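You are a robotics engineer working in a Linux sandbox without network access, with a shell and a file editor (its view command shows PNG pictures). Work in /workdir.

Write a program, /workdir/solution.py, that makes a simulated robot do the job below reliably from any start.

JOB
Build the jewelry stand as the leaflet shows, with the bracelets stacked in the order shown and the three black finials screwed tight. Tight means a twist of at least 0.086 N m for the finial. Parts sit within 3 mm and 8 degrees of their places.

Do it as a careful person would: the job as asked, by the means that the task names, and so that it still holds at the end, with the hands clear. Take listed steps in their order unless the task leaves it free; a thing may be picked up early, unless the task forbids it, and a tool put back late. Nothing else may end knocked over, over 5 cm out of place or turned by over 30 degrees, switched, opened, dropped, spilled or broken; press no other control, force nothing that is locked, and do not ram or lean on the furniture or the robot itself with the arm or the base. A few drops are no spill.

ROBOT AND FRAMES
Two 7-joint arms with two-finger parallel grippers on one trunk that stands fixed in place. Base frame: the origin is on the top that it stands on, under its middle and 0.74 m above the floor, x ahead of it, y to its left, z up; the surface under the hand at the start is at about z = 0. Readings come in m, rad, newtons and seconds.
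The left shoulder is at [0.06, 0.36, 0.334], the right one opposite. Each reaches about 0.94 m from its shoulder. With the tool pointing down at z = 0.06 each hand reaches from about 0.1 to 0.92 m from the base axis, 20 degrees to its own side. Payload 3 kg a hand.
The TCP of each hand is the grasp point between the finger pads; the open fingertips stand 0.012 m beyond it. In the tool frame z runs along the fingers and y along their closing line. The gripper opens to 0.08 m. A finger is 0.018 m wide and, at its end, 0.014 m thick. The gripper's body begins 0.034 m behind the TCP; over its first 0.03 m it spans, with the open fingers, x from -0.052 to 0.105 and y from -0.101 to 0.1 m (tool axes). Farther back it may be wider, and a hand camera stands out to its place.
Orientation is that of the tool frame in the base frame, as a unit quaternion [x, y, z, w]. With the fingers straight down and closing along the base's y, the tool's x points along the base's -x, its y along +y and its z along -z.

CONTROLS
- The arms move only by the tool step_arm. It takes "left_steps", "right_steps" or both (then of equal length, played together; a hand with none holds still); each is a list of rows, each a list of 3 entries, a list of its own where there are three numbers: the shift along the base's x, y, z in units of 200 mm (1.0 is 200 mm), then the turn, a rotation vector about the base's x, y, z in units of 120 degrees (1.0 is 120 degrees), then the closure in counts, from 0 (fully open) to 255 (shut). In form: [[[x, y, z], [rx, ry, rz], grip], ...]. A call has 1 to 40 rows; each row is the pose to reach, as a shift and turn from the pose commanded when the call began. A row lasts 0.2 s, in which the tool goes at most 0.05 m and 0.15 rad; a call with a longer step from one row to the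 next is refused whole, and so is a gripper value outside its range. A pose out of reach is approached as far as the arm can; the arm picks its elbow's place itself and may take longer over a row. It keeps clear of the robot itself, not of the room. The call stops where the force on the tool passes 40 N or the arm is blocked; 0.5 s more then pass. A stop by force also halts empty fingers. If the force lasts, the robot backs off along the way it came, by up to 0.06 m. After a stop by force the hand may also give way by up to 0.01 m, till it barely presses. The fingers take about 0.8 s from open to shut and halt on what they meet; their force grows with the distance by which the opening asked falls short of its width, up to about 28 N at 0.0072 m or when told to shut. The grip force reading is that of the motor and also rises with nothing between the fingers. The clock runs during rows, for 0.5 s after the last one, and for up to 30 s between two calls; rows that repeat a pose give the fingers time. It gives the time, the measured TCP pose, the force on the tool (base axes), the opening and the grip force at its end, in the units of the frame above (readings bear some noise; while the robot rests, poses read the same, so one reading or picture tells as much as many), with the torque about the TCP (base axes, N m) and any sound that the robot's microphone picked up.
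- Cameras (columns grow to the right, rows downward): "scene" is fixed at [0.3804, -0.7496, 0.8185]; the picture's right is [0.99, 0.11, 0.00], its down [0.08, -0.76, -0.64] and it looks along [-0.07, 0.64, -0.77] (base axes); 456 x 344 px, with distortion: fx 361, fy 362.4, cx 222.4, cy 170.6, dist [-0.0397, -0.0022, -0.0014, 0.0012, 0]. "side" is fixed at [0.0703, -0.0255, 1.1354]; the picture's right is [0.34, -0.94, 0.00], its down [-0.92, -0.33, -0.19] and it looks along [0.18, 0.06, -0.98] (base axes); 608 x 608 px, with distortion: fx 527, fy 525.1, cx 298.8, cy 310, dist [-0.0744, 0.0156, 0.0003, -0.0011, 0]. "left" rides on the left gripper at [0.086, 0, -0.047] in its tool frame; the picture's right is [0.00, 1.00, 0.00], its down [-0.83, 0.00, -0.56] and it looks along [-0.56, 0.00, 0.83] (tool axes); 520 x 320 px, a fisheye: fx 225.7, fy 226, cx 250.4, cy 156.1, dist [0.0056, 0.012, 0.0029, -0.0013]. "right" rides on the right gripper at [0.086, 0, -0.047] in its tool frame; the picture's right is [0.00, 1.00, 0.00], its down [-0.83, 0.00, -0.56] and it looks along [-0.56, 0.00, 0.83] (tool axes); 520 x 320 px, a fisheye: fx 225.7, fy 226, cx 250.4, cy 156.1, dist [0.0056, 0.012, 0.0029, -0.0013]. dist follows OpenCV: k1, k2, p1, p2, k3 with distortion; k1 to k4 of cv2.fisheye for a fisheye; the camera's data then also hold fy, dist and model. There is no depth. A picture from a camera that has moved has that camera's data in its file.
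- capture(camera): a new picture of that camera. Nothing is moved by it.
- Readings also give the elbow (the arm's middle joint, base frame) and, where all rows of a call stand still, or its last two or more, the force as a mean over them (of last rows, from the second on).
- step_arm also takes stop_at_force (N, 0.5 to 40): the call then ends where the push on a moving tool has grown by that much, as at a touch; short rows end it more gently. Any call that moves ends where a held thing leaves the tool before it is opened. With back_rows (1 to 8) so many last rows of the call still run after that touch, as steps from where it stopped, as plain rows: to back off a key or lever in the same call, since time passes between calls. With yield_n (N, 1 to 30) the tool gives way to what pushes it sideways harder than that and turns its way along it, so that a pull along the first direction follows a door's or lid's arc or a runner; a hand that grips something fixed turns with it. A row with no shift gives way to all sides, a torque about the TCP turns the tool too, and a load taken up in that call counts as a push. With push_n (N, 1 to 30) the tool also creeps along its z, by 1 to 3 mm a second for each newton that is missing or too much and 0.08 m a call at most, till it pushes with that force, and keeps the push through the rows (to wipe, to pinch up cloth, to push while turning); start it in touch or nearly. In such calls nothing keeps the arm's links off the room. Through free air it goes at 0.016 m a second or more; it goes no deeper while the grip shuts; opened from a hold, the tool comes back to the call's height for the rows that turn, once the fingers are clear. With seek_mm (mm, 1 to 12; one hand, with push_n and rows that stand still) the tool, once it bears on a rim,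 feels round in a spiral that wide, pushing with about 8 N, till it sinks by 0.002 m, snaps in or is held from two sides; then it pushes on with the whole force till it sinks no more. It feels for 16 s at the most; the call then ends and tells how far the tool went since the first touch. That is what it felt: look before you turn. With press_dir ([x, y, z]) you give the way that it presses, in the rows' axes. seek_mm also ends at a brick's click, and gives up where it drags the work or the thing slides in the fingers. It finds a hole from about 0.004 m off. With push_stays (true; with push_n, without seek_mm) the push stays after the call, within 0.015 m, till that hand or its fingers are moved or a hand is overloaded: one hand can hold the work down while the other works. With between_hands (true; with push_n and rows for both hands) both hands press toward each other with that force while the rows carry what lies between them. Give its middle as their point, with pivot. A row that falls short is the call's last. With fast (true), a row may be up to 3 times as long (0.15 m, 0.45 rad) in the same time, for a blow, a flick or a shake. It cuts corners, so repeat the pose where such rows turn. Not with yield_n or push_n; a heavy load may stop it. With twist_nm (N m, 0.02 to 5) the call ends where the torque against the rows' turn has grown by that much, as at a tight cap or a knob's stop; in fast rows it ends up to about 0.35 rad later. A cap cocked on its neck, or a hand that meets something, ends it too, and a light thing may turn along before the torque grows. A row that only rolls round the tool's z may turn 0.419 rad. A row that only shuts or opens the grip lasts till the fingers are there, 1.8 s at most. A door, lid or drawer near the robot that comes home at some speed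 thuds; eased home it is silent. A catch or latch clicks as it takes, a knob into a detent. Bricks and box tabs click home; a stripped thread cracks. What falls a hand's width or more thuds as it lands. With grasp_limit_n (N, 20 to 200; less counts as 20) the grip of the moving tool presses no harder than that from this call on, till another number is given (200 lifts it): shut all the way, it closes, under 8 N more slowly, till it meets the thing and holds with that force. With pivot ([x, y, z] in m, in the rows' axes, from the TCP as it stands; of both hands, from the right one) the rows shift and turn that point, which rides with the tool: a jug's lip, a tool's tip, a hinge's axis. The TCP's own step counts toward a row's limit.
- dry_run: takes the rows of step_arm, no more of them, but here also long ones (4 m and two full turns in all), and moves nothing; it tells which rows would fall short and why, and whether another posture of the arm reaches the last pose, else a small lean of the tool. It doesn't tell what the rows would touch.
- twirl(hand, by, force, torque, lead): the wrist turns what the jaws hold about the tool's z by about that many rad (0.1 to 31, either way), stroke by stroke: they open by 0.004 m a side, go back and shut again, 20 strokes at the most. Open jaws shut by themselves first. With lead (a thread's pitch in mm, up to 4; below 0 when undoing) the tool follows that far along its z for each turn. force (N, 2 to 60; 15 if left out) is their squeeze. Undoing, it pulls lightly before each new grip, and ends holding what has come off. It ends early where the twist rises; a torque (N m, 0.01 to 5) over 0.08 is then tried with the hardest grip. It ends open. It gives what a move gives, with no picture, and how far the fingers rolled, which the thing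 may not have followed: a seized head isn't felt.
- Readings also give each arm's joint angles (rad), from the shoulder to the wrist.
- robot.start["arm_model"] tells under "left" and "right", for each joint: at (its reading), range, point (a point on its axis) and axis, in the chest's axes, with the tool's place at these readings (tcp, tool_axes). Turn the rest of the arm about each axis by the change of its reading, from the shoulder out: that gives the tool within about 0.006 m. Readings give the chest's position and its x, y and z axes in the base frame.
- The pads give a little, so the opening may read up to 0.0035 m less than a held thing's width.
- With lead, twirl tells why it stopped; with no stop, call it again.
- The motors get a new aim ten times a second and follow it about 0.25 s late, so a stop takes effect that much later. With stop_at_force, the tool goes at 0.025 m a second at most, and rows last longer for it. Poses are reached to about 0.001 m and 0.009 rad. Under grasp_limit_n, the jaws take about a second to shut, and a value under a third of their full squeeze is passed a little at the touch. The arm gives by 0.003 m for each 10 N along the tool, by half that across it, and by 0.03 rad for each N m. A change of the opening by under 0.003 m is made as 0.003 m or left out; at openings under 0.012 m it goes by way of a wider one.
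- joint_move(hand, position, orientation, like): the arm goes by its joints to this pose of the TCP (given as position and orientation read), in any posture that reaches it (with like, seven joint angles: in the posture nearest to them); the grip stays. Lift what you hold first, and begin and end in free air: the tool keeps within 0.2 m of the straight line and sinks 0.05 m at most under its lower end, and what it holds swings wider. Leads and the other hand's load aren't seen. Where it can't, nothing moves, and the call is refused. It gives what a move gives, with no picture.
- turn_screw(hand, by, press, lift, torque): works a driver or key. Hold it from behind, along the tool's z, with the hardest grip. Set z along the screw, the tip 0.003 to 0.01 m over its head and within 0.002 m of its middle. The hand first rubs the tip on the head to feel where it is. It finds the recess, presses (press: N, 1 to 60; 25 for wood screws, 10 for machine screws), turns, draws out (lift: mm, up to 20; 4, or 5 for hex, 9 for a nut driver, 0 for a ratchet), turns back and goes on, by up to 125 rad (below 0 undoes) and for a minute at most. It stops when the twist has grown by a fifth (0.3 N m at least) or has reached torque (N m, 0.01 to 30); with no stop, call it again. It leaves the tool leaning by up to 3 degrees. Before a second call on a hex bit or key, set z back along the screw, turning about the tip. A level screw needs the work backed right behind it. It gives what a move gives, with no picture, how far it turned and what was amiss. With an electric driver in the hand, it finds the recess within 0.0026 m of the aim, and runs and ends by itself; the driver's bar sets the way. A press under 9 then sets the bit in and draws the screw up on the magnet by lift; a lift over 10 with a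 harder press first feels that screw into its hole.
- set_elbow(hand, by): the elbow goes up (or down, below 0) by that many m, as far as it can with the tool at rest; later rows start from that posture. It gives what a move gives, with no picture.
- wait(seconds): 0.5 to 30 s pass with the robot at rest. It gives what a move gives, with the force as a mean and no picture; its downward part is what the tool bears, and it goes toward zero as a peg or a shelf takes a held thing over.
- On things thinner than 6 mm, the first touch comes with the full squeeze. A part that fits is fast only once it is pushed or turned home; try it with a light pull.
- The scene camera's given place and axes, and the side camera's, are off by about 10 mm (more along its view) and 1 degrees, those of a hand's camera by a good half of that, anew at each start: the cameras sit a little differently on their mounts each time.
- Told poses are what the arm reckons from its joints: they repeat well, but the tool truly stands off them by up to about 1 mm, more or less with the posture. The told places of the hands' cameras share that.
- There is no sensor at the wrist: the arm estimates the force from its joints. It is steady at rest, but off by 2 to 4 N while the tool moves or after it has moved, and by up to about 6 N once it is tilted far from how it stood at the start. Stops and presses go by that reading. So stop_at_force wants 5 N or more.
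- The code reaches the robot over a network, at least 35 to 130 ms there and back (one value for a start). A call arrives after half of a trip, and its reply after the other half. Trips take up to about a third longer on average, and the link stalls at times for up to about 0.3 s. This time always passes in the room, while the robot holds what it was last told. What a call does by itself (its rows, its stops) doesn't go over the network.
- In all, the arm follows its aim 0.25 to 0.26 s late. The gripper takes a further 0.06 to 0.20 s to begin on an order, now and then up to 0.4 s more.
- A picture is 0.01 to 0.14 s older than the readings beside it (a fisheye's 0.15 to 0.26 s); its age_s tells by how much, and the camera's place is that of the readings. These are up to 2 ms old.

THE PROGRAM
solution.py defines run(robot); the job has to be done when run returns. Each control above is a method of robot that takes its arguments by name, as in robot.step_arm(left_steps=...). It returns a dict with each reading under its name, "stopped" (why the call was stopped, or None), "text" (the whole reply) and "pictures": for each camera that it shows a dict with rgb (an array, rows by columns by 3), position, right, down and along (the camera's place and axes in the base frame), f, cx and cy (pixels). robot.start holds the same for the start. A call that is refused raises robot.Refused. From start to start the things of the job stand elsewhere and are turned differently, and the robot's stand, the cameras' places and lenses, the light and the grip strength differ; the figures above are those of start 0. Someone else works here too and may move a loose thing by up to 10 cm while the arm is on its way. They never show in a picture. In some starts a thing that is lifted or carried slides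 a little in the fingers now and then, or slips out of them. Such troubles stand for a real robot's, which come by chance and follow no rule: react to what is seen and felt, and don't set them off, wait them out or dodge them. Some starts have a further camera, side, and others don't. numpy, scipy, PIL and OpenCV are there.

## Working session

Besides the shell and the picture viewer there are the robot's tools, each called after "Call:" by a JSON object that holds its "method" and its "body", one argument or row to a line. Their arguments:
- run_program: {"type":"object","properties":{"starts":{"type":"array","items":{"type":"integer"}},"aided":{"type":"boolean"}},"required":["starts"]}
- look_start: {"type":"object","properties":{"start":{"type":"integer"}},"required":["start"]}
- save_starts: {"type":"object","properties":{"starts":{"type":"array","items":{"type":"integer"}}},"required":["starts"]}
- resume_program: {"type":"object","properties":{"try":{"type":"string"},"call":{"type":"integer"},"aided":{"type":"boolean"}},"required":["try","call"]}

Start 0 reads:
time_s: 0.0
left_position: [0.5524, 0.3032, 0.3375]
left_orientation: [0.0, 1.0, 0.0, 0.0]
left_ft_force: [0.0, 0.0, 0.0]
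left_wrist_torque: [0.0, 0.0, 0.0]
left_gripper_width: 0.0799
left_grip_force: 0.0
left_joint angles: [0.084, -0.157, 0.031, 2.234, 0.005, 1.065, 0.112]
left_elbow: [0.0919, 0.355, 0.6589]
right_position: [0.5819, -0.1564, 0.2636]
right_orientation: [0.001, 1.0, 0.0, 0.0]
right_ft_force: [0.0, 0.0, 0.0]
right_wrist_torque: [0.0, 0.0, 0.0]
right_gripper_width: 0.0799
right_grip_force: 0.0
right_joint angles: [0.281, 0.112, 0.093, 2.114, -0.012, 0.916, 0.382]
right_elbow: [0.17, -0.3202, 0.6391]
chest position: [-0.0, -0.0, 0.3341]
chest axes: [[1.0, 0.0, 0.0], [0.0, 1.0, 0.0], [0.0, 0.0, 1.0]]
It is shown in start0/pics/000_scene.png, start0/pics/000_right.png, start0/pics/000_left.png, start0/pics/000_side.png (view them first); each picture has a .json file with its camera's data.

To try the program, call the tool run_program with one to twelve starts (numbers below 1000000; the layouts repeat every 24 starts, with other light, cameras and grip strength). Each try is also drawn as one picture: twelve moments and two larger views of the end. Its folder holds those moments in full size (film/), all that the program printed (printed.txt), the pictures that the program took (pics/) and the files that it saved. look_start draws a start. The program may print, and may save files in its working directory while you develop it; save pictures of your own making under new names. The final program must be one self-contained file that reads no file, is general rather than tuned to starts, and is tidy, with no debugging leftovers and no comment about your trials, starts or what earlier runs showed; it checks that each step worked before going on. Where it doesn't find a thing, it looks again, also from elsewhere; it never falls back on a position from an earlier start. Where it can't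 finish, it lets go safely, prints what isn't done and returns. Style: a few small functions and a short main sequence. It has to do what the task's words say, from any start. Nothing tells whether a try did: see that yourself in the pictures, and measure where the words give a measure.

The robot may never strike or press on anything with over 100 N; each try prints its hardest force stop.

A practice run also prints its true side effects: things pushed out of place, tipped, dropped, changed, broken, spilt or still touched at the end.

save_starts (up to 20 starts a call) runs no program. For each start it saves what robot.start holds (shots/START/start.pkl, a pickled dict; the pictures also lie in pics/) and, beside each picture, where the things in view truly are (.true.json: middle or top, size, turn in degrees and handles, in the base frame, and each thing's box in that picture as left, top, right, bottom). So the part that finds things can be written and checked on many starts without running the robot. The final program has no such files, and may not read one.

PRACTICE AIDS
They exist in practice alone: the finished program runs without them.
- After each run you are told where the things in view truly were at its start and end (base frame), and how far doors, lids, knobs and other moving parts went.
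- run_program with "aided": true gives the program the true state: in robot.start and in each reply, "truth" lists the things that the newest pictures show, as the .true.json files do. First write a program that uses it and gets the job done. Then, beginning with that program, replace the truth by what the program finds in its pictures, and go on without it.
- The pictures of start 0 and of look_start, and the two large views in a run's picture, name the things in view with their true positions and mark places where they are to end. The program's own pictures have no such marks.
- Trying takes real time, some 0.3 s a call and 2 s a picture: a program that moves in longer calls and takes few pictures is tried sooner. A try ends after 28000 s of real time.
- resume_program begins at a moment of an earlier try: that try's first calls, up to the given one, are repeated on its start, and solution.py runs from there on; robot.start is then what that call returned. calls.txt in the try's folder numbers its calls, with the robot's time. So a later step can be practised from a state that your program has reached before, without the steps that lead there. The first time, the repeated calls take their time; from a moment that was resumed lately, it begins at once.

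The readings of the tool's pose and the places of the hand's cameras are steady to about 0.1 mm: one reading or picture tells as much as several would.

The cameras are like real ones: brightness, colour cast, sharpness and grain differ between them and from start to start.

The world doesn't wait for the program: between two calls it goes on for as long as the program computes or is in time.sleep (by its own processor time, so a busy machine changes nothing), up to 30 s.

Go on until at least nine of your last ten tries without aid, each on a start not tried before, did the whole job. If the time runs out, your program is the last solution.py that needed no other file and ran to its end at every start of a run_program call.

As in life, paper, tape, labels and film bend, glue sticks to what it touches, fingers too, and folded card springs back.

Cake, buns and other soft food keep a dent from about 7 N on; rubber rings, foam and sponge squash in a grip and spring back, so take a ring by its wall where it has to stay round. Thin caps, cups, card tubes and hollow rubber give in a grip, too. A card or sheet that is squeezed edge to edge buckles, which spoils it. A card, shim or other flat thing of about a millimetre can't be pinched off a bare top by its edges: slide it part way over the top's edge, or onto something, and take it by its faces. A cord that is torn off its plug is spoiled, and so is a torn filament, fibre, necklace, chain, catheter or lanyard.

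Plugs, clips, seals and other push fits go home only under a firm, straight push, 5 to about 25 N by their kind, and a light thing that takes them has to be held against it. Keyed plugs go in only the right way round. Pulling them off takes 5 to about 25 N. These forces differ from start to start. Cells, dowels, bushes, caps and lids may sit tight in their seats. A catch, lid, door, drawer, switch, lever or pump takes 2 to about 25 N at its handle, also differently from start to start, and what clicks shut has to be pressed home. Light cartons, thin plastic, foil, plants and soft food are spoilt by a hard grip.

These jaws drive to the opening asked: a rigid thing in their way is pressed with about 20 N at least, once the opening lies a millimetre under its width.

```bash
cd /workdir; ls -laR . | head -60; cat start0/pics/*.json; nproc; free -g; python3 -c "import cv2, scipy, numpy; print(cv2.__version__, scipy.__version__, numpy.__version__)"
```

```text
.:
total 16
drwxr-xr-x  4 agent agent 4096 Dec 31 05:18 .
drwxr-xr-x 22 root  root  4096 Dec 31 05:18 ..
drwxr-xr-x  2 agent agent 4096 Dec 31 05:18 pics
drwxr-xr-x  3 agent agent 4096 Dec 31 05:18 start0

./pics:
total 8
drwxr-xr-x 2 agent agent 4096 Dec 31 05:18 .
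drwxr-xr-x 4 agent agent 4096 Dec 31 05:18 ..

./start0:
total 12
drwxr-xr-x 3 agent agent 4096 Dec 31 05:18 .
drwxr-xr-x 4 agent agent 4096 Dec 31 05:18 ..
drwxr-xr-x 2 agent agent 4096 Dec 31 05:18 pics

./start0/pics:
total 1312
drwxr-xr-x 2 agent agent   4096 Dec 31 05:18 .
drwxr-xr-x 3 agent agent   4096 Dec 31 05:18 ..
-rw-r--r-- 1 agent agent    268 Jan  1  1970 000_left.json
-rw-r--r-- 1 agent agent 250303 Jan  1  1970 000_left.png
-rw-r--r-- 1 agent agent    265 Jan  1  1970 000_right.json
-rw-r--r-- 1 agent agent 252909 Jan  1  1970 000_right.png
-rw-r--r-- 1 agent agent    277 Jan  1  1970 000_scene.json
-rw-r--r-- 1 agent agent 255729 Jan  1  1970 000_scene.png
-rw-r--r-- 1 agent agent    278 Jan  1  1970 000_side.json
-rw-r--r-- 1 agent agent 549832 Jan  1  1970 000_side.png
{"position": [0.4667, 0.303, 0.385], "right": [0.0001, 1.0, 0.0011], "down": [0.8273, -0.0007, 0.5617], "along": [0.5617, 0.0008, -0.8274], "f": 225.7, "cx": 250.4, "cy": 156.1, "fy": 226.0, "dist": [0.0056, 0.012, 0.0029, -0.0013], "model": "fisheye", "age_s": 0.241}{"position": [0.4967, -0.1563, 0.3106], "right": [0.0013, 1.0, 0.001], "down": [0.827, -0.0016, 0.5622], "along": [0.5622, 0.0, -0.827], "f": 225.7, "cx": 250.4, "cy": 156.1, "fy": 226.0, "dist": [0.0056, 0.012, 0.0029, -0.0013], "model": "fisheye", "age_s": 0.186}{"position": [0.3804, -0.7496, 0.8185], "right": [0.9943, 0.1066, 0.0], "down": [0.082, -0.7649, -0.6389], "along": [-0.0681, 0.6353, -0.7693], "f": 361.0, "cx": 222.4, "cy": 170.6, "fy": 362.4, "dist": [-0.0397, -0.0022, -0.0014, 0.0012, 0], "model": "radial", "age_s": 0.099}{"position": [0.0703, -0.0255, 1.1354], "right": [0.3403, -0.9403, 0.0], "down": [-0.9235, -0.3342, -0.1886], "along": [0.1773, 0.0642, -0.9821], "f": 527.0, "cx": 298.8, "cy": 310.0, "fy": 525.1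, "dist": [-0.0744, 0.0156, 0.0003, -0.0011, 0], "model": "radial", "age_s": 0.096}2
               total        used        free      shared  buff/cache   available
Mem:               3           0           3           0           0           3
Swap:              0           0           0
4.12.0 1.16.1 2.3.5
```

View /workdir/start0/pics/000_scene.png

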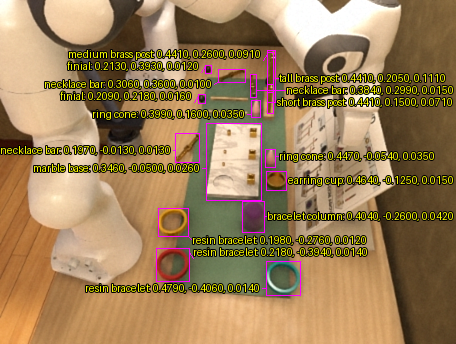

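View /workdir/start0/pics/000_side.png

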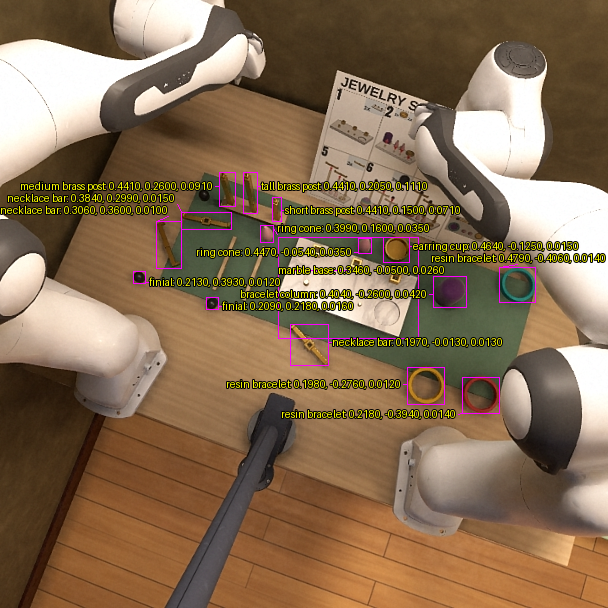

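View /workdir/start0/pics/000_left.png

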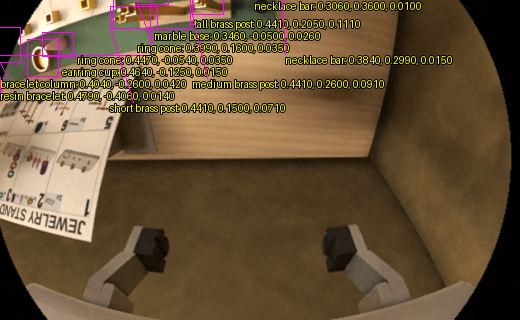

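View /workdir/start0/pics/000_right.png

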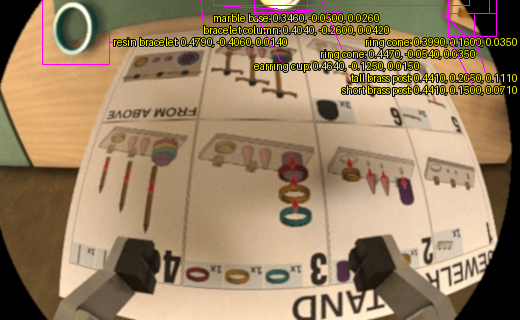

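Call:
{"method": "save_starts", "body": {
  "starts": [0,1,2,3,4,5,6,7,8,9,10,11,12,13,14,15,16,17,18,19]
}}

```text
shots/0: start.pkl, pics/000_scene.true.json, pics/000_right.true.json, pics/000_left.true.json, pics/000_side.true.json
shots/1: start.pkl, pics/000_scene.true.json, pics/000_right.true.json, pics/000_left.true.json, pics/000_side.true.json
shots/2: start.pkl, pics/000_scene.true.json, pics/000_right.true.json, pics/000_left.true.json, pics/000_side.true.json
shots/3: start.pkl, pics/000_scene.true.json, pics/000_right.true.json, pics/000_left.true.json, pics/000_side.true.json
shots/4: start.pkl, pics/000_scene.true.json, pics/000_right.true.json, pics/000_left.true.json, pics/000_side.true.json
shots/5: start.pkl, pics/000_scene.true.json, pics/000_right.true.json, pics/000_left.true.json, pics/000_side.true.json
shots/6: start.pkl, pics/000_scene.true.json, pics/000_right.true.json, pics/000_left.true.json, pics/000_side.true.json
shots/7: start.pkl, pics/000_scene.true.json, pics/000_right.true.json, pics/000_left.true.json, pics/000_side.true.json
shots/8: start.pkl, pics/000_scene.true.json, pics/000_right.true.json, pics/000_left.true.json, pics/000_side.true.json
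shots/9: start.pkl, pics/000_scene.true.json, pics/000_right.true.json, pics/000_left.true.json, pics/000_side.true.json
shots/10: start.pkl, pics/000_scene.true.json, pics/000_right.true.json, pics/000_left.true.json, pics/000_side.true.json
shots/11: start.pkl, pics/000_scene.true.json, pics/000_right.true.json, pics/000_left.true.json, pics/000_side.true.json
shots/12: start.pkl, pics/000_scene.true.json, pics/000_right.true.json, pics/000_left.true.json, pics/000_side.true.json
shots/13: start.pkl, pics/000_scene.true.json, pics/000_right.true.json, pics/000_left.true.json, pics/000_side.true.json
shots/14: start.pkl, pics/000_scene.true.json, pics/000_right.true.json, pics/000_left.true.json, pics/000_side.true.json
shots/15: start.pkl, pics/000_scene.true.json, pics/000_right.true.json, pics/000_left.true.json, pics/000_side.true.json
shots/16: start.pkl, pics/000_scene.true.json, pics/000_right.true.json, pics/000_left.true.json, pics/000_side.true.json
shots/17: start.pkl, pics/000_scene.true.json, pics/000_right.true.json, pics/000_left.true.json, pics/000_side.true.json
shots/18: start.pkl, pics/000_scene.true.json, pics/000_right.true.json, pics/000_left.true.json, pics/000_side.true.json
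shots/19: start.pkl, pics/000_scene.true.json, pics/000_right.true.json, pics/000_left.true.json, pics/000_side.true.json
```

Call:
{"method": "save_starts", "body": {
  "starts": [20,21,22,23]
}}

```text
shots/20: start.pkl, pics/000_scene.true.json, pics/000_right.true.json, pics/000_left.true.json, pics/000_side.true.json
shots/21: start.pkl, pics/000_scene.true.json, pics/000_right.true.json, pics/000_left.true.json, pics/000_side.true.json
shots/22: start.pkl, pics/000_scene.true.json, pics/000_right.true.json, pics/000_left.true.json, pics/000_side.true.json
shots/23: start.pkl, pics/000_scene.true.json, pics/000_right.true.json, pics/000_left.true.json, pics/000_side.true.json
```

```bash
cd /workdir; ls shots/0 shots/0/pics; cat shots/0/pics/000_side.true.json; echo; python3 -c "
import pickle
d=pickle.load(open('shots/0/start.pkl','rb'))
for k,v in d.items():
    if k=='pictures':
        for c,p in v.items(): print(c,{a:(b.shape if a=='rgb' else b) for a,b in p.items()})
    else: print(k,v)
"
```

```text
shots/0:
pics
start.pkl

shots/0/pics:
000_left.json
000_left.png
000_left.true.json
000_right.json
000_right.png
000_right.true.json
000_scene.json
000_scene.png
000_scene.true.json
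000_side.json
000_side.png
000_side.true.json
{"time_s": 0.0, "things": [{"name": "marble base", "centre": [0.346, -0.05, 0.026], "size": [0.276, 0.14, 0.04], "yaw": -90.0, "tilt": 0, "foot_top_z": [0.006, 0.046], "box": [278, 237, 418, 338]}, {"name": "bracelet column", "centre": [0.404, -0.26, 0.042], "size": [0.054, 0.054, 0.072], "yaw": -34.0, "tilt": 0, "foot_top_z": [0.006, 0.078], "box": [433, 276, 466, 307]}, {"name": "resin bracelet", "centre": [0.218, -0.394, 0.014], "size": [0.077, 0.077, 0.016], "yaw": 129.0, "tilt": 0, "foot_top_z": [0.006, 0.022], "box": [462, 377, 499, 413]}, {"name": "resin bracelet", "centre": [0.198, -0.276, 0.012], "size": [0.077, 0.077, 0.016], "yaw": 176.0, "tilt": 6, "foot_top_z": [0.0, 0.025], "box": [407, 367, 444, 404]}, {"name": "resin bracelet", "centre": [0.479, -0.406, 0.014], "size": [0.077, 0.077, 0.016], "yaw": -68.0, "tilt": 0, "foot_top_z": [0.006, 0.022], "box": [499, 267, 535, 302]}, {"name": "ring cone", "centre": [0.399, 0.16, 0.035], "size": [0.028, 0.028, 0.058], "yaw": -177.0, "tilt": 0, "foot_top_z": [0.006, 0.064], "box": [260, 225, 273, 242]}, {"name": "ring cone", "centre": [0.447, -0.054, 0.035], "size": [0.028, 0.028, 0.058], "yaw": 84.0, "tilt": 0, "foot_top_z": [0.006, 0.064], "box": [358, 238, 371, 253]}, {"name": "earring cup", "centre": [0.464, -0.125, 0.015], "size": [0.054, 0.054, 0.018], "yaw": -90.0, "tilt": 0, "foot_top_z": [0.006, 0.024], "box": [383, 237, 409, 262]}, {"name": "tall brass post", "centre": [0.441, 0.205, 0.111], "size": [0.012, 0.012, 0.209], "yaw": -90.0, "tilt": 0, "foot_top_z": [0.006, 0.215], "box": [243, 172, 257, 213]}, {"name": "necklace bar", "centre": [0.306, 0.36, 0.01], "size": [0.112, 0.018, 0.018], "yaw": 42.0, "tilt": 90, "foot_top_z": [-0.004, 0.024], "box": [156, 221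, 181, 268]}, {"name": "medium brass post", "centre": [0.441, 0.26, 0.091], "size": [0.012, 0.012, 0.169], "yaw": -90.0, "tilt": 0, "foot_top_z": [0.006, 0.175], "box": [219, 172, 235, 206]}, {"name": "necklace bar", "centre": [0.384, 0.299, 0.015], "size": [0.112, 0.018, 0.018], "yaw": -84.0, "tilt": 0, "foot_top_z": [0.006, 0.024], "box": [181, 212, 231, 229]}, {"name": "short brass post", "centre": [0.441, 0.15, 0.071], "size": [0.012, 0.012, 0.129], "yaw": -90.0, "tilt": 0, "foot_top_z": [0.006, 0.135], "box": [272, 197, 281, 221]}, {"name": "necklace bar", "centre": [0.197, -0.013, 0.013], "size": [0.112, 0.018, 0.018], "yaw": 62.0, "tilt": 7, "foot_top_z": [0.0, 0.026], "box": [290, 324, 328, 365]}, {"name": "finial", "centre": [0.213, 0.393, 0.012], "size": [0.024, 0.024, 0.023], "yaw": 94.0, "tilt": 0, "foot_top_z": [0.0, 0.023], "box": [133, 271, 145, 283]}, {"name": "finial", "centre": [0.209, 0.218, 0.016], "size": [0.024, 0.024, 0.023], "yaw": -105.0, "tilt": 28, "foot_top_z": [-0.002, 0.033], "box": [206, 297, 218, 309]}]}
stopped None
text time_s: 0.0
left_position: [0.5524, 0.3032, 0.3375]
left_orientation: [0.0, 1.0, 0.0, 0.0]
left_ft_force: [0.0, 0.0, 0.0]
left_wrist_torque: [0.0, 0.0, 0.0]
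left_gripper_width: 0.0799
left_grip_force: 0.0
left_joint angles: [0.084, -0.157, 0.031, 2.234, 0.005, 1.065, 0.112]
left_elbow: [0.0919, 0.355, 0.6589]
right_position: [0.5819, -0.1564, 0.2636]
right_orientation: [0.001, 1.0, 0.0, 0.0]
right_ft_force: [0.0, 0.0, 0.0]
right_wrist_torque: [0.0, 0.0, 0.0]
right_gripper_width: 0.0799
right_grip_force: 0.0
right_joint angles: [0.281, 0.112, 0.093, 2.114, -0.012, 0.916, 0.382]
right_elbow: [0.17, -0.3202, 0.6391]
chest position: [-0.0, -0.0, 0.3341]
chest axes: [[1.0, 0.0, 0.0], [0.0, 1.0, 0.0], [0.0, 0.0, 1.0]]
time_s 0.0
left_position [0.5524, 0.3032, 0.3375]
left_orientation [0.0, 1.0, 0.0, 0.0]
left_ft_force [0.0, 0.0, 0.0]
left_wrist_torque [0.0, 0.0, 0.0]
left_gripper_width 0.0799
left_grip_force 0.0
left_joint angles [0.084, -0.157, 0.031, 2.234, 0.005, 1.065, 0.112]
left_elbow [0.0919, 0.355, 0.6589]
right_position [0.5819, -0.1564, 0.2636]
right_orientation [0.001, 1.0, 0.0, 0.0]
right_ft_force [0.0, 0.0, 0.0]
right_wrist_torque [0.0, 0.0, 0.0]
right_gripper_width 0.0799
right_grip_force 0.0
right_joint angles [0.281, 0.112, 0.093, 2.114, -0.012, 0.916, 0.382]
right_elbow [0.17, -0.3202, 0.6391]
chest position [-0.0, -0.0, 0.3341]
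chest axes [[1.0, 0.0, 0.0], [0.0, 1.0, 0.0], [0.0, 0.0, 1.0]]
scene {'position': array([ 0.3804, -0.7496,  0.8185]), 'right': array([0.9943, 0.1066, 0.    ]), 'down': array([ 0.082 , -0.7649, -0.6389]), 'along': array([-0.0681,  0.6353, -0.7693]), 'f': 361.0, 'cx': 222.4, 'cy': 170.6, 'fy': 362.4, 'dist': array([-0.0397, -0.0022, -0.0014,  0.0012,  0.    ]), 'model': 'radial', 'age_s': 0.099, 'rgb': (344, 456, 3)}
right {'position': array([ 0.4967, -0.1563,  0.3106]), 'right': array([0.0013, 1.    , 0.001 ]), 'down': array([ 0.827 , -0.0016,  0.5622]), 'along': array([ 0.5622,  0.    , -0.827 ]), 'f': 225.7, 'cx': 250.4, 'cy': 156.1, 'fy': 226.0, 'dist': array([ 0.0056,  0.012 ,  0.0029, -0.0013]), 'model': 'fisheye', 'age_s': 0.186, 'rgb': (320, 520, 3)}
left {'position': array([0.4667, 0.303 , 0.385 ]), 'right': array([1.0e-04, 1.0e+00, 1.1e-03]), 'down': array([ 8.273e-01, -7.000e-04,  5.617e-01]), 'along': array([ 5.617e-01,  8.000e-04, -8.274e-01]), 'f': 225.7, 'cx': 250.4, 'cy': 156.1, 'fy': 226.0, 'dist': array([ 0.0056,  0.012 ,  0.0029, -0.0013]), 'model': 'fisheye', 'age_s': 0.241, 'rgb': (320, 520, 3)}
side {'position': array([ 0.0703, -0.0255,  1.1354]), 'right': array([ 0.3403, -0.9403,  0.    ]), 'down': array([-0.9235, -0.3342, -0.1886]), 'along': array([ 0.1773,  0.0642, -0.9821]), 'f': 527.0, 'cx': 298.8, 'cy': 310.0, 'fy': 525.1, 'dist': array([-0.0744,  0.0156,  0.0003, -0.0011,  0.    ]), 'model': 'radial', 'age_s': 0.096, 'rgb': (608, 608, 3)}
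arm_model {'left': {'at': [0.0829, -0.15673, 0.03089, 2.23489, 0.00506, 1.06395, 0.111], 'range': [[-2.86234, 2.86234], [-1.72788, 1.72788], [-2.86234, 2.86234], [0.10472, 3.03687], [-2.86234, 2.86234], [-0.57596, 3.12414], [-3.64774, 2.07694]], 'point': [[0.06, 0.36, 0.0], [0.06, 0.36, 0.0], [0.0108, 0.3641, 0.3122], [0.0918, 0.3548, 0.325], [0.4651, 0.3128, 0.2106], [0.4651, 0.3128, 0.2106], [0.5526, 0.3031, 0.1035]], 'axis': [[0.0, 0.0, -1.0], [0.0828, 0.9966, 0.0], [0.1556, -0.0129, -0.9877], [0.1132, 0.9936, 0.0048], [-0.8687, 0.0966, 0.4859], [0.1108, 0.9938, 0.0004], [0.0004, -0.0005, 1.0]], 'slides': [False, False, False, False, False, False, False], 'tcp': [0.5525, 0.3032, 0.0035], 'tool_axes': [[-1.0, 0.0, 0.0004], [0.0, 1.0, 0.0005], [-0.0004, 0.0005, -1.0]]}, 'right': {'at': [0.28047, 0.11205, 0.09303, 2.11377, -0.01274, 0.91595, 0.38188], 'range': [[-2.86234, 2.86234], [-1.72788, 1.72788], [-2.86234, 2.86234], [0.10472, 3.03687], [-2.86234, 2.86234], [-0.57596, 3.12414], [-3.64774, 2.07694]], 'point': [[0.06, -0.36, 0.0], [0.06, -0.36, 0.0], [0.094, -0.3502, 0.3141], [0.1703, -0.3202, 0.3049], [0.5001, -0.1893, 0.1366], [0.5001, -0.1893, 0.1366], [0.5818, -0.1565, 0.0296]], 'axis': [[0.0, 0.0, 1.0], [-0.2769, 0.9609, 0.0], [0.1074, 0.031, 0.9937], [-0.3644, 0.9312, 0.0104], [0.7365, 0.295, -0.6087], [-0.3717, 0.9284, 0.0003], [0.0002, 0.0004, -1.0]], 'slides': [False, False, False, False, False, False, False], 'tcp': [0.5818, -0.1565, -0.0704], 'tool_axes': [[-1.0, 0.001, -0.0002], [0.001, 1.0, 0.0004], [0.0002, 0.0004, -1.0]]}}
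```

```bash
cd /workdir; mkdir -p v; cat > tab.py <<'E'
import json,pickle,glob
for s in range(24):
    T={}
    for f in glob.glob(f'shots/{s}/pics/*.true.json'):
        for t in json.load(open(f))['things']:
            T[(t['name'],tuple(t.get('centre',t.get('top'))))]=t
    d=pickle.load(open(f'shots/{s}/start.pkl','rb'))
    print('==',s,list(d['pictures']),d['left_position'],d['right_position'],d['chest position'],d['pictures']['scene']['position'], d['pictures']['scene']['rgb'].shape,d['pictures']['left']['rgb'].shape,d['pictures']['left']['f'])
    for k in sorted(T):
        t=T[k]; print('  ',t['name'][:12].ljust(12),t['centre'],t['size'],t['yaw'],t['tilt'],{a:b for a,b in t.items() if a not in('name','centre','size','yaw','tilt','box','foot_top_z')} or '')
E
python3 tab.py > tab.txt; head -75 tab.txt; grep == tab.txt
```

```text
== 0 ['scene', 'right', 'left', 'side'] [0.5524, 0.3032, 0.3375] [0.5819, -0.1564, 0.2636] [-0.0, -0.0, 0.3341] [ 0.3804 -0.7496  0.8185] (344, 456, 3) (320, 520, 3) 225.7
   bracelet col [0.404, -0.26, 0.042] [0.054, 0.054, 0.072] -34.0 0 
   earring cup  [0.464, -0.125, 0.015] [0.054, 0.054, 0.018] -90.0 0 
   finial       [0.209, 0.218, 0.016] [0.024, 0.024, 0.023] -105.0 28 
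   finial       [0.213, 0.393, 0.012] [0.024, 0.024, 0.023] 94.0 0 
   marble base  [0.346, -0.05, 0.026] [0.276, 0.14, 0.04] -90.0 0 
   medium brass [0.441, 0.26, 0.091] [0.012, 0.012, 0.169] -90.0 0 
   necklace bar [0.197, -0.013, 0.013] [0.112, 0.018, 0.018] 62.0 7 
   necklace bar [0.306, 0.36, 0.01] [0.112, 0.018, 0.018] 42.0 90 
   necklace bar [0.384, 0.299, 0.015] [0.112, 0.018, 0.018] -84.0 0 
   resin bracel [0.198, -0.276, 0.012] [0.077, 0.077, 0.016] 176.0 6 
   resin bracel [0.218, -0.394, 0.014] [0.077, 0.077, 0.016] 129.0 0 
   resin bracel [0.479, -0.406, 0.014] [0.077, 0.077, 0.016] -68.0 0 
   ring cone    [0.399, 0.16, 0.035] [0.028, 0.028, 0.058] -177.0 0 
   ring cone    [0.447, -0.054, 0.035] [0.028, 0.028, 0.058] 84.0 0 
   short brass  [0.441, 0.15, 0.071] [0.012, 0.012, 0.129] -90.0 0 
   tall brass p [0.441, 0.205, 0.111] [0.012, 0.012, 0.209] -90.0 0 
== 1 ['scene', 'right', 'left', 'side'] [0.4609, 0.227, 0.3031] [0.5283, -0.2167, 0.2754] [-0.0001, 0.0, 0.3339] [ 0.1823 -1.8772  1.3813] (344, 456, 3) (320, 520, 3) 225.7
   bracelet col [0.46, -0.202, 0.042] [0.054, 0.054, 0.072] 9.0 0 
   earring cup  [0.464, -0.125, 0.015] [0.054, 0.054, 0.018] -90.0 0 
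   finial       [0.257, 0.198, 0.018] [0.024, 0.024, 0.023] 93.0 0 
   finial       [0.332, 0.395, 0.012] [0.024, 0.024, 0.023] 177.0 0 
   marble base  [0.346, -0.05, 0.026] [0.276, 0.14, 0.04] -90.0 0 
   medium brass [0.441, 0.26, 0.091] [0.012, 0.012, 0.169] -90.0 0 
   necklace bar [0.187, 0.342, 0.009] [0.112, 0.018, 0.018] 81.0 90 
   necklace bar [0.198, 0.007, 0.012] [0.112, 0.018, 0.018] -108.0 9 
   necklace bar [0.466, 0.353, 0.015] [0.112, 0.018, 0.018] -100.0 6 
   resin bracel [0.211, -0.428, 0.012] [0.077, 0.077, 0.016] -135.0 7 
   resin bracel [0.237, -0.282, 0.014] [0.077, 0.077, 0.016] -153.0 0 
   resin bracel [0.357, -0.411, 0.014] [0.077, 0.077, 0.016] -35.0 0 
   ring cone    [0.374, -0.254, 0.035] [0.028, 0.028, 0.058] 10.0 0 
   ring cone    [0.479, 0.069, 0.035] [0.028, 0.028, 0.058] -19.0 0 
   short brass  [0.441, 0.15, 0.071] [0.012, 0.012, 0.129] -90.0 0 
   tall brass p [0.441, 0.205, 0.111] [0.012, 0.012, 0.209] -90.0 0 
== 2 ['scene', 'right', 'left', 'side'] [0.5688, 0.3893, 0.2751] [0.5248, -0.194, 0.2724] [0.0001, -0.0, 0.334] [ 0.1008 -1.1186  0.8288] (344, 456, 3) (320, 520, 3) 225.7
   bracelet col [0.456, -0.27, 0.042] [0.054, 0.054, 0.072] -21.0 0 
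   earring cup  [0.464, -0.125, 0.015] [0.054, 0.054, 0.018] -90.0 0 
   finial       [0.21, 0.149, 0.016] [0.024, 0.024, 0.023] -3.0 30 
   finial       [0.249, 0.099, 0.018] [0.024, 0.024, 0.023] 96.0 0 
   marble base  [0.346, -0.05, 0.026] [0.276, 0.14, 0.04] -90.0 0 
   medium brass [0.441, 0.26, 0.091] [0.012, 0.012, 0.169] -90.0 0 
   necklace bar [0.239, 0.368, 0.01] [0.112, 0.018, 0.018] 45.0 90 
   necklace bar [0.356, 0.19, 0.023] [0.112, 0.018, 0.018] -90.0 0 
   necklace bar [0.469, 0.31, 0.015] [0.112, 0.018, 0.018] 167.0 0 
   resin bracel [0.275, -0.397, 0.014] [0.077, 0.077, 0.016] -32.0 0 
   resin bracel [0.286, -0.265, 0.014] [0.077, 0.077, 0.016] -90.0 0 
   resin bracel [0.457, -0.392, 0.014] [0.077, 0.077, 0.016] -136.0 0 
   ring cone    [0.401, 0.15, 0.035] [0.028, 0.028, 0.058] -129.0 0 
   ring cone    [0.485, 0.088, 0.035] [0.028, 0.028, 0.058] 102.0 0 
   short brass  [0.441, 0.15, 0.071] [0.012, 0.012, 0.129] -90.0 0 
   tall brass p [0.441, 0.205, 0.111] [0.012, 0.012, 0.209] -90.0 0 
== 3 ['scene', 'right', 'left', 'side'] [0.4487, 0.499, 0.3545] [0.5853, 0.0167, 0.3069] [-0.0, -0.0001, 0.3339] [ 0.371  -0.671   0.7853] (344, 456, 3) (320, 520, 3) 225.7
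   bracelet col [0.394, -0.161, 0.042] [0.054, 0.054, 0.072] 121.0 0 
   earring cup  [0.464, -0.025, 0.015] [0.054, 0.054, 0.018] -90.0 0 
   finial       [0.409, 0.437, 0.018] [0.024, 0.024, 0.023] 40.0 0 
   finial       [0.461, 0.442, 0.018] [0.024, 0.024, 0.023] -85.0 0 
   marble base  [0.3, 0.041, 0.026] [0.276, 0.14, 0.04] -76.0 0 
   medium brass [0.441, 0.36, 0.091] [0.012, 0.012, 0.169] -90.0 0 
   necklace bar [0.199, 0.263, 0.009] [0.112, 0.018, 0.018] -86.0 0 
   necklace bar [0.328, 0.486, 0.013] [0.112, 0.018, 0.018] -64.0 4 
   necklace bar [0.339, 0.294, 0.023] [0.112, 0.018, 0.018] 134.0 0 
   resin bracel [0.182, -0.235, 0.011] [0.077, 0.077, 0.016] -59.0 5 
   resin bracel [0.286, -0.165, 0.014] [0.077, 0.077, 0.016] -90.0 0 
   resin bracel [0.337, -0.376, 0.012] [0.077, 0.077, 0.016] -96.0 5 
   ring cone    [0.46, 0.064, 0.035] [0.028, 0.028, 0.058] -112.0 0 
   ring cone    [0.473, 0.143, 0.035] [0.028, 0.028, 0.058] -136.0 0 
   short brass  [0.441, 0.25, 0.071] [0.012, 0.012, 0.129] -90.0 0 
   tall brass p [0.441, 0.305, 0.111] [0.012, 0.012, 0.209] -90.0 0 
== 4 ['scene', 'right', 'left', 'side'] [0.4236, 0.5565, 0.2528] [0.48, 0.0698, 0.2687] [-0.0, 0.0, 0.3341] [-0.0907  0.0125  0.8801] (344, 456, 3) (320, 520, 3) 225.7
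   bracelet col [0.423, -0.175, 0.042] [0.054, 0.054, 0.072] -4.0 0 
   earring cup  [0.464, -0.025, 0.015] [0.054, 0.054, 0.018] -90.0 0 
   finial       [0.249, 0.305, 0.018] [0.024, 0.024, 0.023] -166.0 0 
   finial       [0.405, 0.343, 0.018] [0.024, 0.024, 0.023] 148.0 0 
   marble base  [0.346, 0.05, 0.026] [0.276, 0.14, 0.04] -90.0 0 
   medium brass [0.441, 0.36, 0.091] [0.012, 0.012, 0.169] -90.0 0 
== 0 ['scene', 'right', 'left', 'side'] [0.5524, 0.3032, 0.3375] [0.5819, -0.1564, 0.2636] [-0.0, -0.0, 0.3341] [ 0.3804 -0.7496  0.8185] (344, 456, 3) (320, 520, 3) 225.7
== 1 ['scene', 'right', 'left', 'side'] [0.4609, 0.227, 0.3031] [0.5283, -0.2167, 0.2754] [-0.0001, 0.0, 0.3339] [ 0.1823 -1.8772  1.3813] (344, 456, 3) (320, 520, 3) 225.7
== 2 ['scene', 'right', 'left', 'side'] [0.5688, 0.3893, 0.2751] [0.5248, -0.194, 0.2724] [0.0001, -0.0, 0.334] [ 0.1008 -1.1186  0.8288] (344, 456, 3) (320, 520, 3) 225.7
== 3 ['scene', 'right', 'left', 'side'] [0.4487, 0.499, 0.3545] [0.5853, 0.0167, 0.3069] [-0.0, -0.0001, 0.3339] [ 0.371  -0.671   0.7853] (344, 456, 3) (320, 520, 3) 225.7
== 4 ['scene', 'right', 'left', 'side'] [0.4236, 0.5565, 0.2528] [0.48, 0.0698, 0.2687] [-0.0, 0.0, 0.3341] [-0.0907  0.0125  0.8801] (344, 456, 3) (320, 520, 3) 225.7
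== 5 ['scene', 'right', 'left', 'side'] [0.5669, 0.2877, 0.3403] [0.5431, -0.2797, 0.2542] [0.0001, -0.0001, 0.3342] [ 0.2694 -0.7602  0.7153] (344, 456, 3) (320, 520, 3) 225.7
== 6 ['scene', 'right', 'left', 'side'] [0.4774, 0.5089, 0.2854] [0.5397, 0.0775, 0.3026] [0.0002, -0.0, 0.334] [ 0.3591 -0.49    0.8514] (344, 456, 3) (320, 520, 3) 225.7
== 7 ['scene', 'right', 'left', 'side'] [0.5108, 0.4696, 0.3288] [0.4844, -0.0295, 0.2674] [-0.0, -0.0001, 0.334] [ 0.252  -0.7794  0.7611] (344, 456, 3) (320, 520, 3) 225.7
== 8 ['scene', 'right', 'left', 'side'] [0.4455, 0.5027, 0.3371] [0.5508, 0.0999, 0.3255] [-0.0, -0.0, 0.3339] [-0.118  -0.2903  0.8513] (344, 456, 3) (320, 520, 3) 225.7
== 9 ['scene', 'right', 'left', 'side'] [0.4613, 0.2858, 0.3286] [0.6691, -0.1947, 0.3355] [0.0, 0.0, 0.3339] [ 0.5008 -0.698   0.7556] (344, 456, 3) (320, 520, 3) 225.7
== 10 ['scene', 'right', 'left', 'side'] [0.5938, 0.2029, 0.2876] [0.572, -0.315, 0.3368] [-0.0, 0.0001, 0.3339] [ 0.2808 -1.0875  1.0338] (344, 456, 3) (320, 520, 3) 225.7
== 11 ['scene', 'right', 'left', 'side'] [0.5551, 0.1646, 0.2843] [0.4681, -0.3738, 0.3124] [-0.0001, 0.0, 0.3341] [ 0.2152 -0.6894  0.8674] (344, 456, 3) (320, 520, 3) 225.7
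== 12 ['scene', 'right', 'left', 'side'] [0.5744, 0.3171, 0.2475] [0.5445, -0.1044, 0.3478] [-0.0001, -0.0002, 0.3339] [ 0.2774 -1.0368  1.0493] (344, 456, 3) (320, 520, 3) 225.7
== 13 ['scene', 'right', 'left', 'side'] [0.4717, 0.4541, 0.2986] [0.485, 0.0126, 0.2945] [0.0001, 0.0001, 0.3338] [ 0.4675 -0.7041  0.7535] (344, 456, 3) (320, 520, 3) 225.7
== 14 ['scene', 'right', 'left', 'side'] [0.4592, 0.4049, 0.3132] [0.5895, -0.0539, 0.2491] [0.0001, -0.0002, 0.334] [ 0.2869 -0.6624  0.7337] (344, 456, 3) (320, 520, 3) 225.7
== 15 ['scene', 'right', 'left', 'side'] [0.5366, 0.3546, 0.3482] [0.6269, -0.1011, 0.2739] [0.0001, 0.0001, 0.334] [ 0.4041 -0.6065  0.8796] (344, 456, 3) (320, 520, 3) 225.7
== 16 ['scene', 'right', 'left', 'side'] [0.5302, 0.3757, 0.3418] [0.5685, -0.129, 0.3508] [0.0001, -0.0001, 0.334] [ 0.0867 -0.7673  0.6502] (344, 456, 3) (320, 520, 3) 225.7
== 17 ['scene', 'right', 'left', 'side'] [0.5309, 0.3719, 0.3406] [0.5901, -0.0437, 0.3082] [-0.0001, -0.0001, 0.3339] [ 0.3589 -0.6208  0.8433] (344, 456, 3) (320, 520, 3) 225.7
== 18 ['scene', 'right', 'left', 'side'] [0.3486, 0.5408, 0.2866] [0.5519, 0.0945, 0.3357] [0.0001, 0.0001, 0.3339] [ 0.395  -0.66    0.6632] (344, 456, 3) (320, 520, 3) 225.7
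== 19 ['scene', 'right', 'left', 'side'] [0.5559, 0.3591, 0.2939] [0.5273, -0.0513, 0.2477] [0.0001, 0.0001, 0.3339] [ 0.2763 -0.7574  0.7123] (344, 456, 3) (320, 520, 3) 225.7
== 20 ['scene', 'right', 'left', 'side'] [0.4126, 0.524, 0.3171] [0.4825, 0.0511, 0.257] [0.0001, -0.0001, 0.334] [ 0.2036 -0.5801  0.6727] (344, 456, 3) (320, 520, 3) 225.7
== 21 ['scene', 'right', 'left', 'side'] [0.4591, 0.49, 0.3396] [0.6065, 0.0063, 0.3547] [0.0001, 0.0002, 0.334] [-0.0938  0.0139  0.8777] (344, 456, 3) (320, 520, 3) 225.7
== 22 ['scene', 'right', 'left', 'side'] [0.5109, 0.2643, 0.2825] [0.5445, -0.1313, 0.2725] [0.0, 0.0001, 0.334] [ 0.0426 -0.7962  0.6262] (344, 456, 3) (320, 520, 3) 225.7
== 23 ['scene', 'right', 'left', 'side'] [0.5023, 0.4136, 0.3308] [0.5579, -0.0451, 0.3478] [-0.0001, -0.0001, 0.334] [ 0.4097 -0.7591  1.1462] (344, 456, 3) (320, 520, 3) 225.7
```

```bash
cd /workdir; python3 -c "
from PIL import Image
W=Image.new('RGB',(456*4,344*3))
for s in range(12):
    W.paste(Image.open(f'shots/{s}/pics/000_scene.png').resize((456,344)),(456*(s%4),344*(s//4)))
W.save('v/scenes.png')
Image.open('shots/0/pics/000_side.png').crop((100,50,560,440)).resize((1380,1170),Image.LANCZOS).save('v/side0.png')
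Image.open('shots/0/pics/000_right.png').rotate(180).resize((1560,960),Image.LANCZOS).save('v/r0.png')
"
```

```text
(no output)
```

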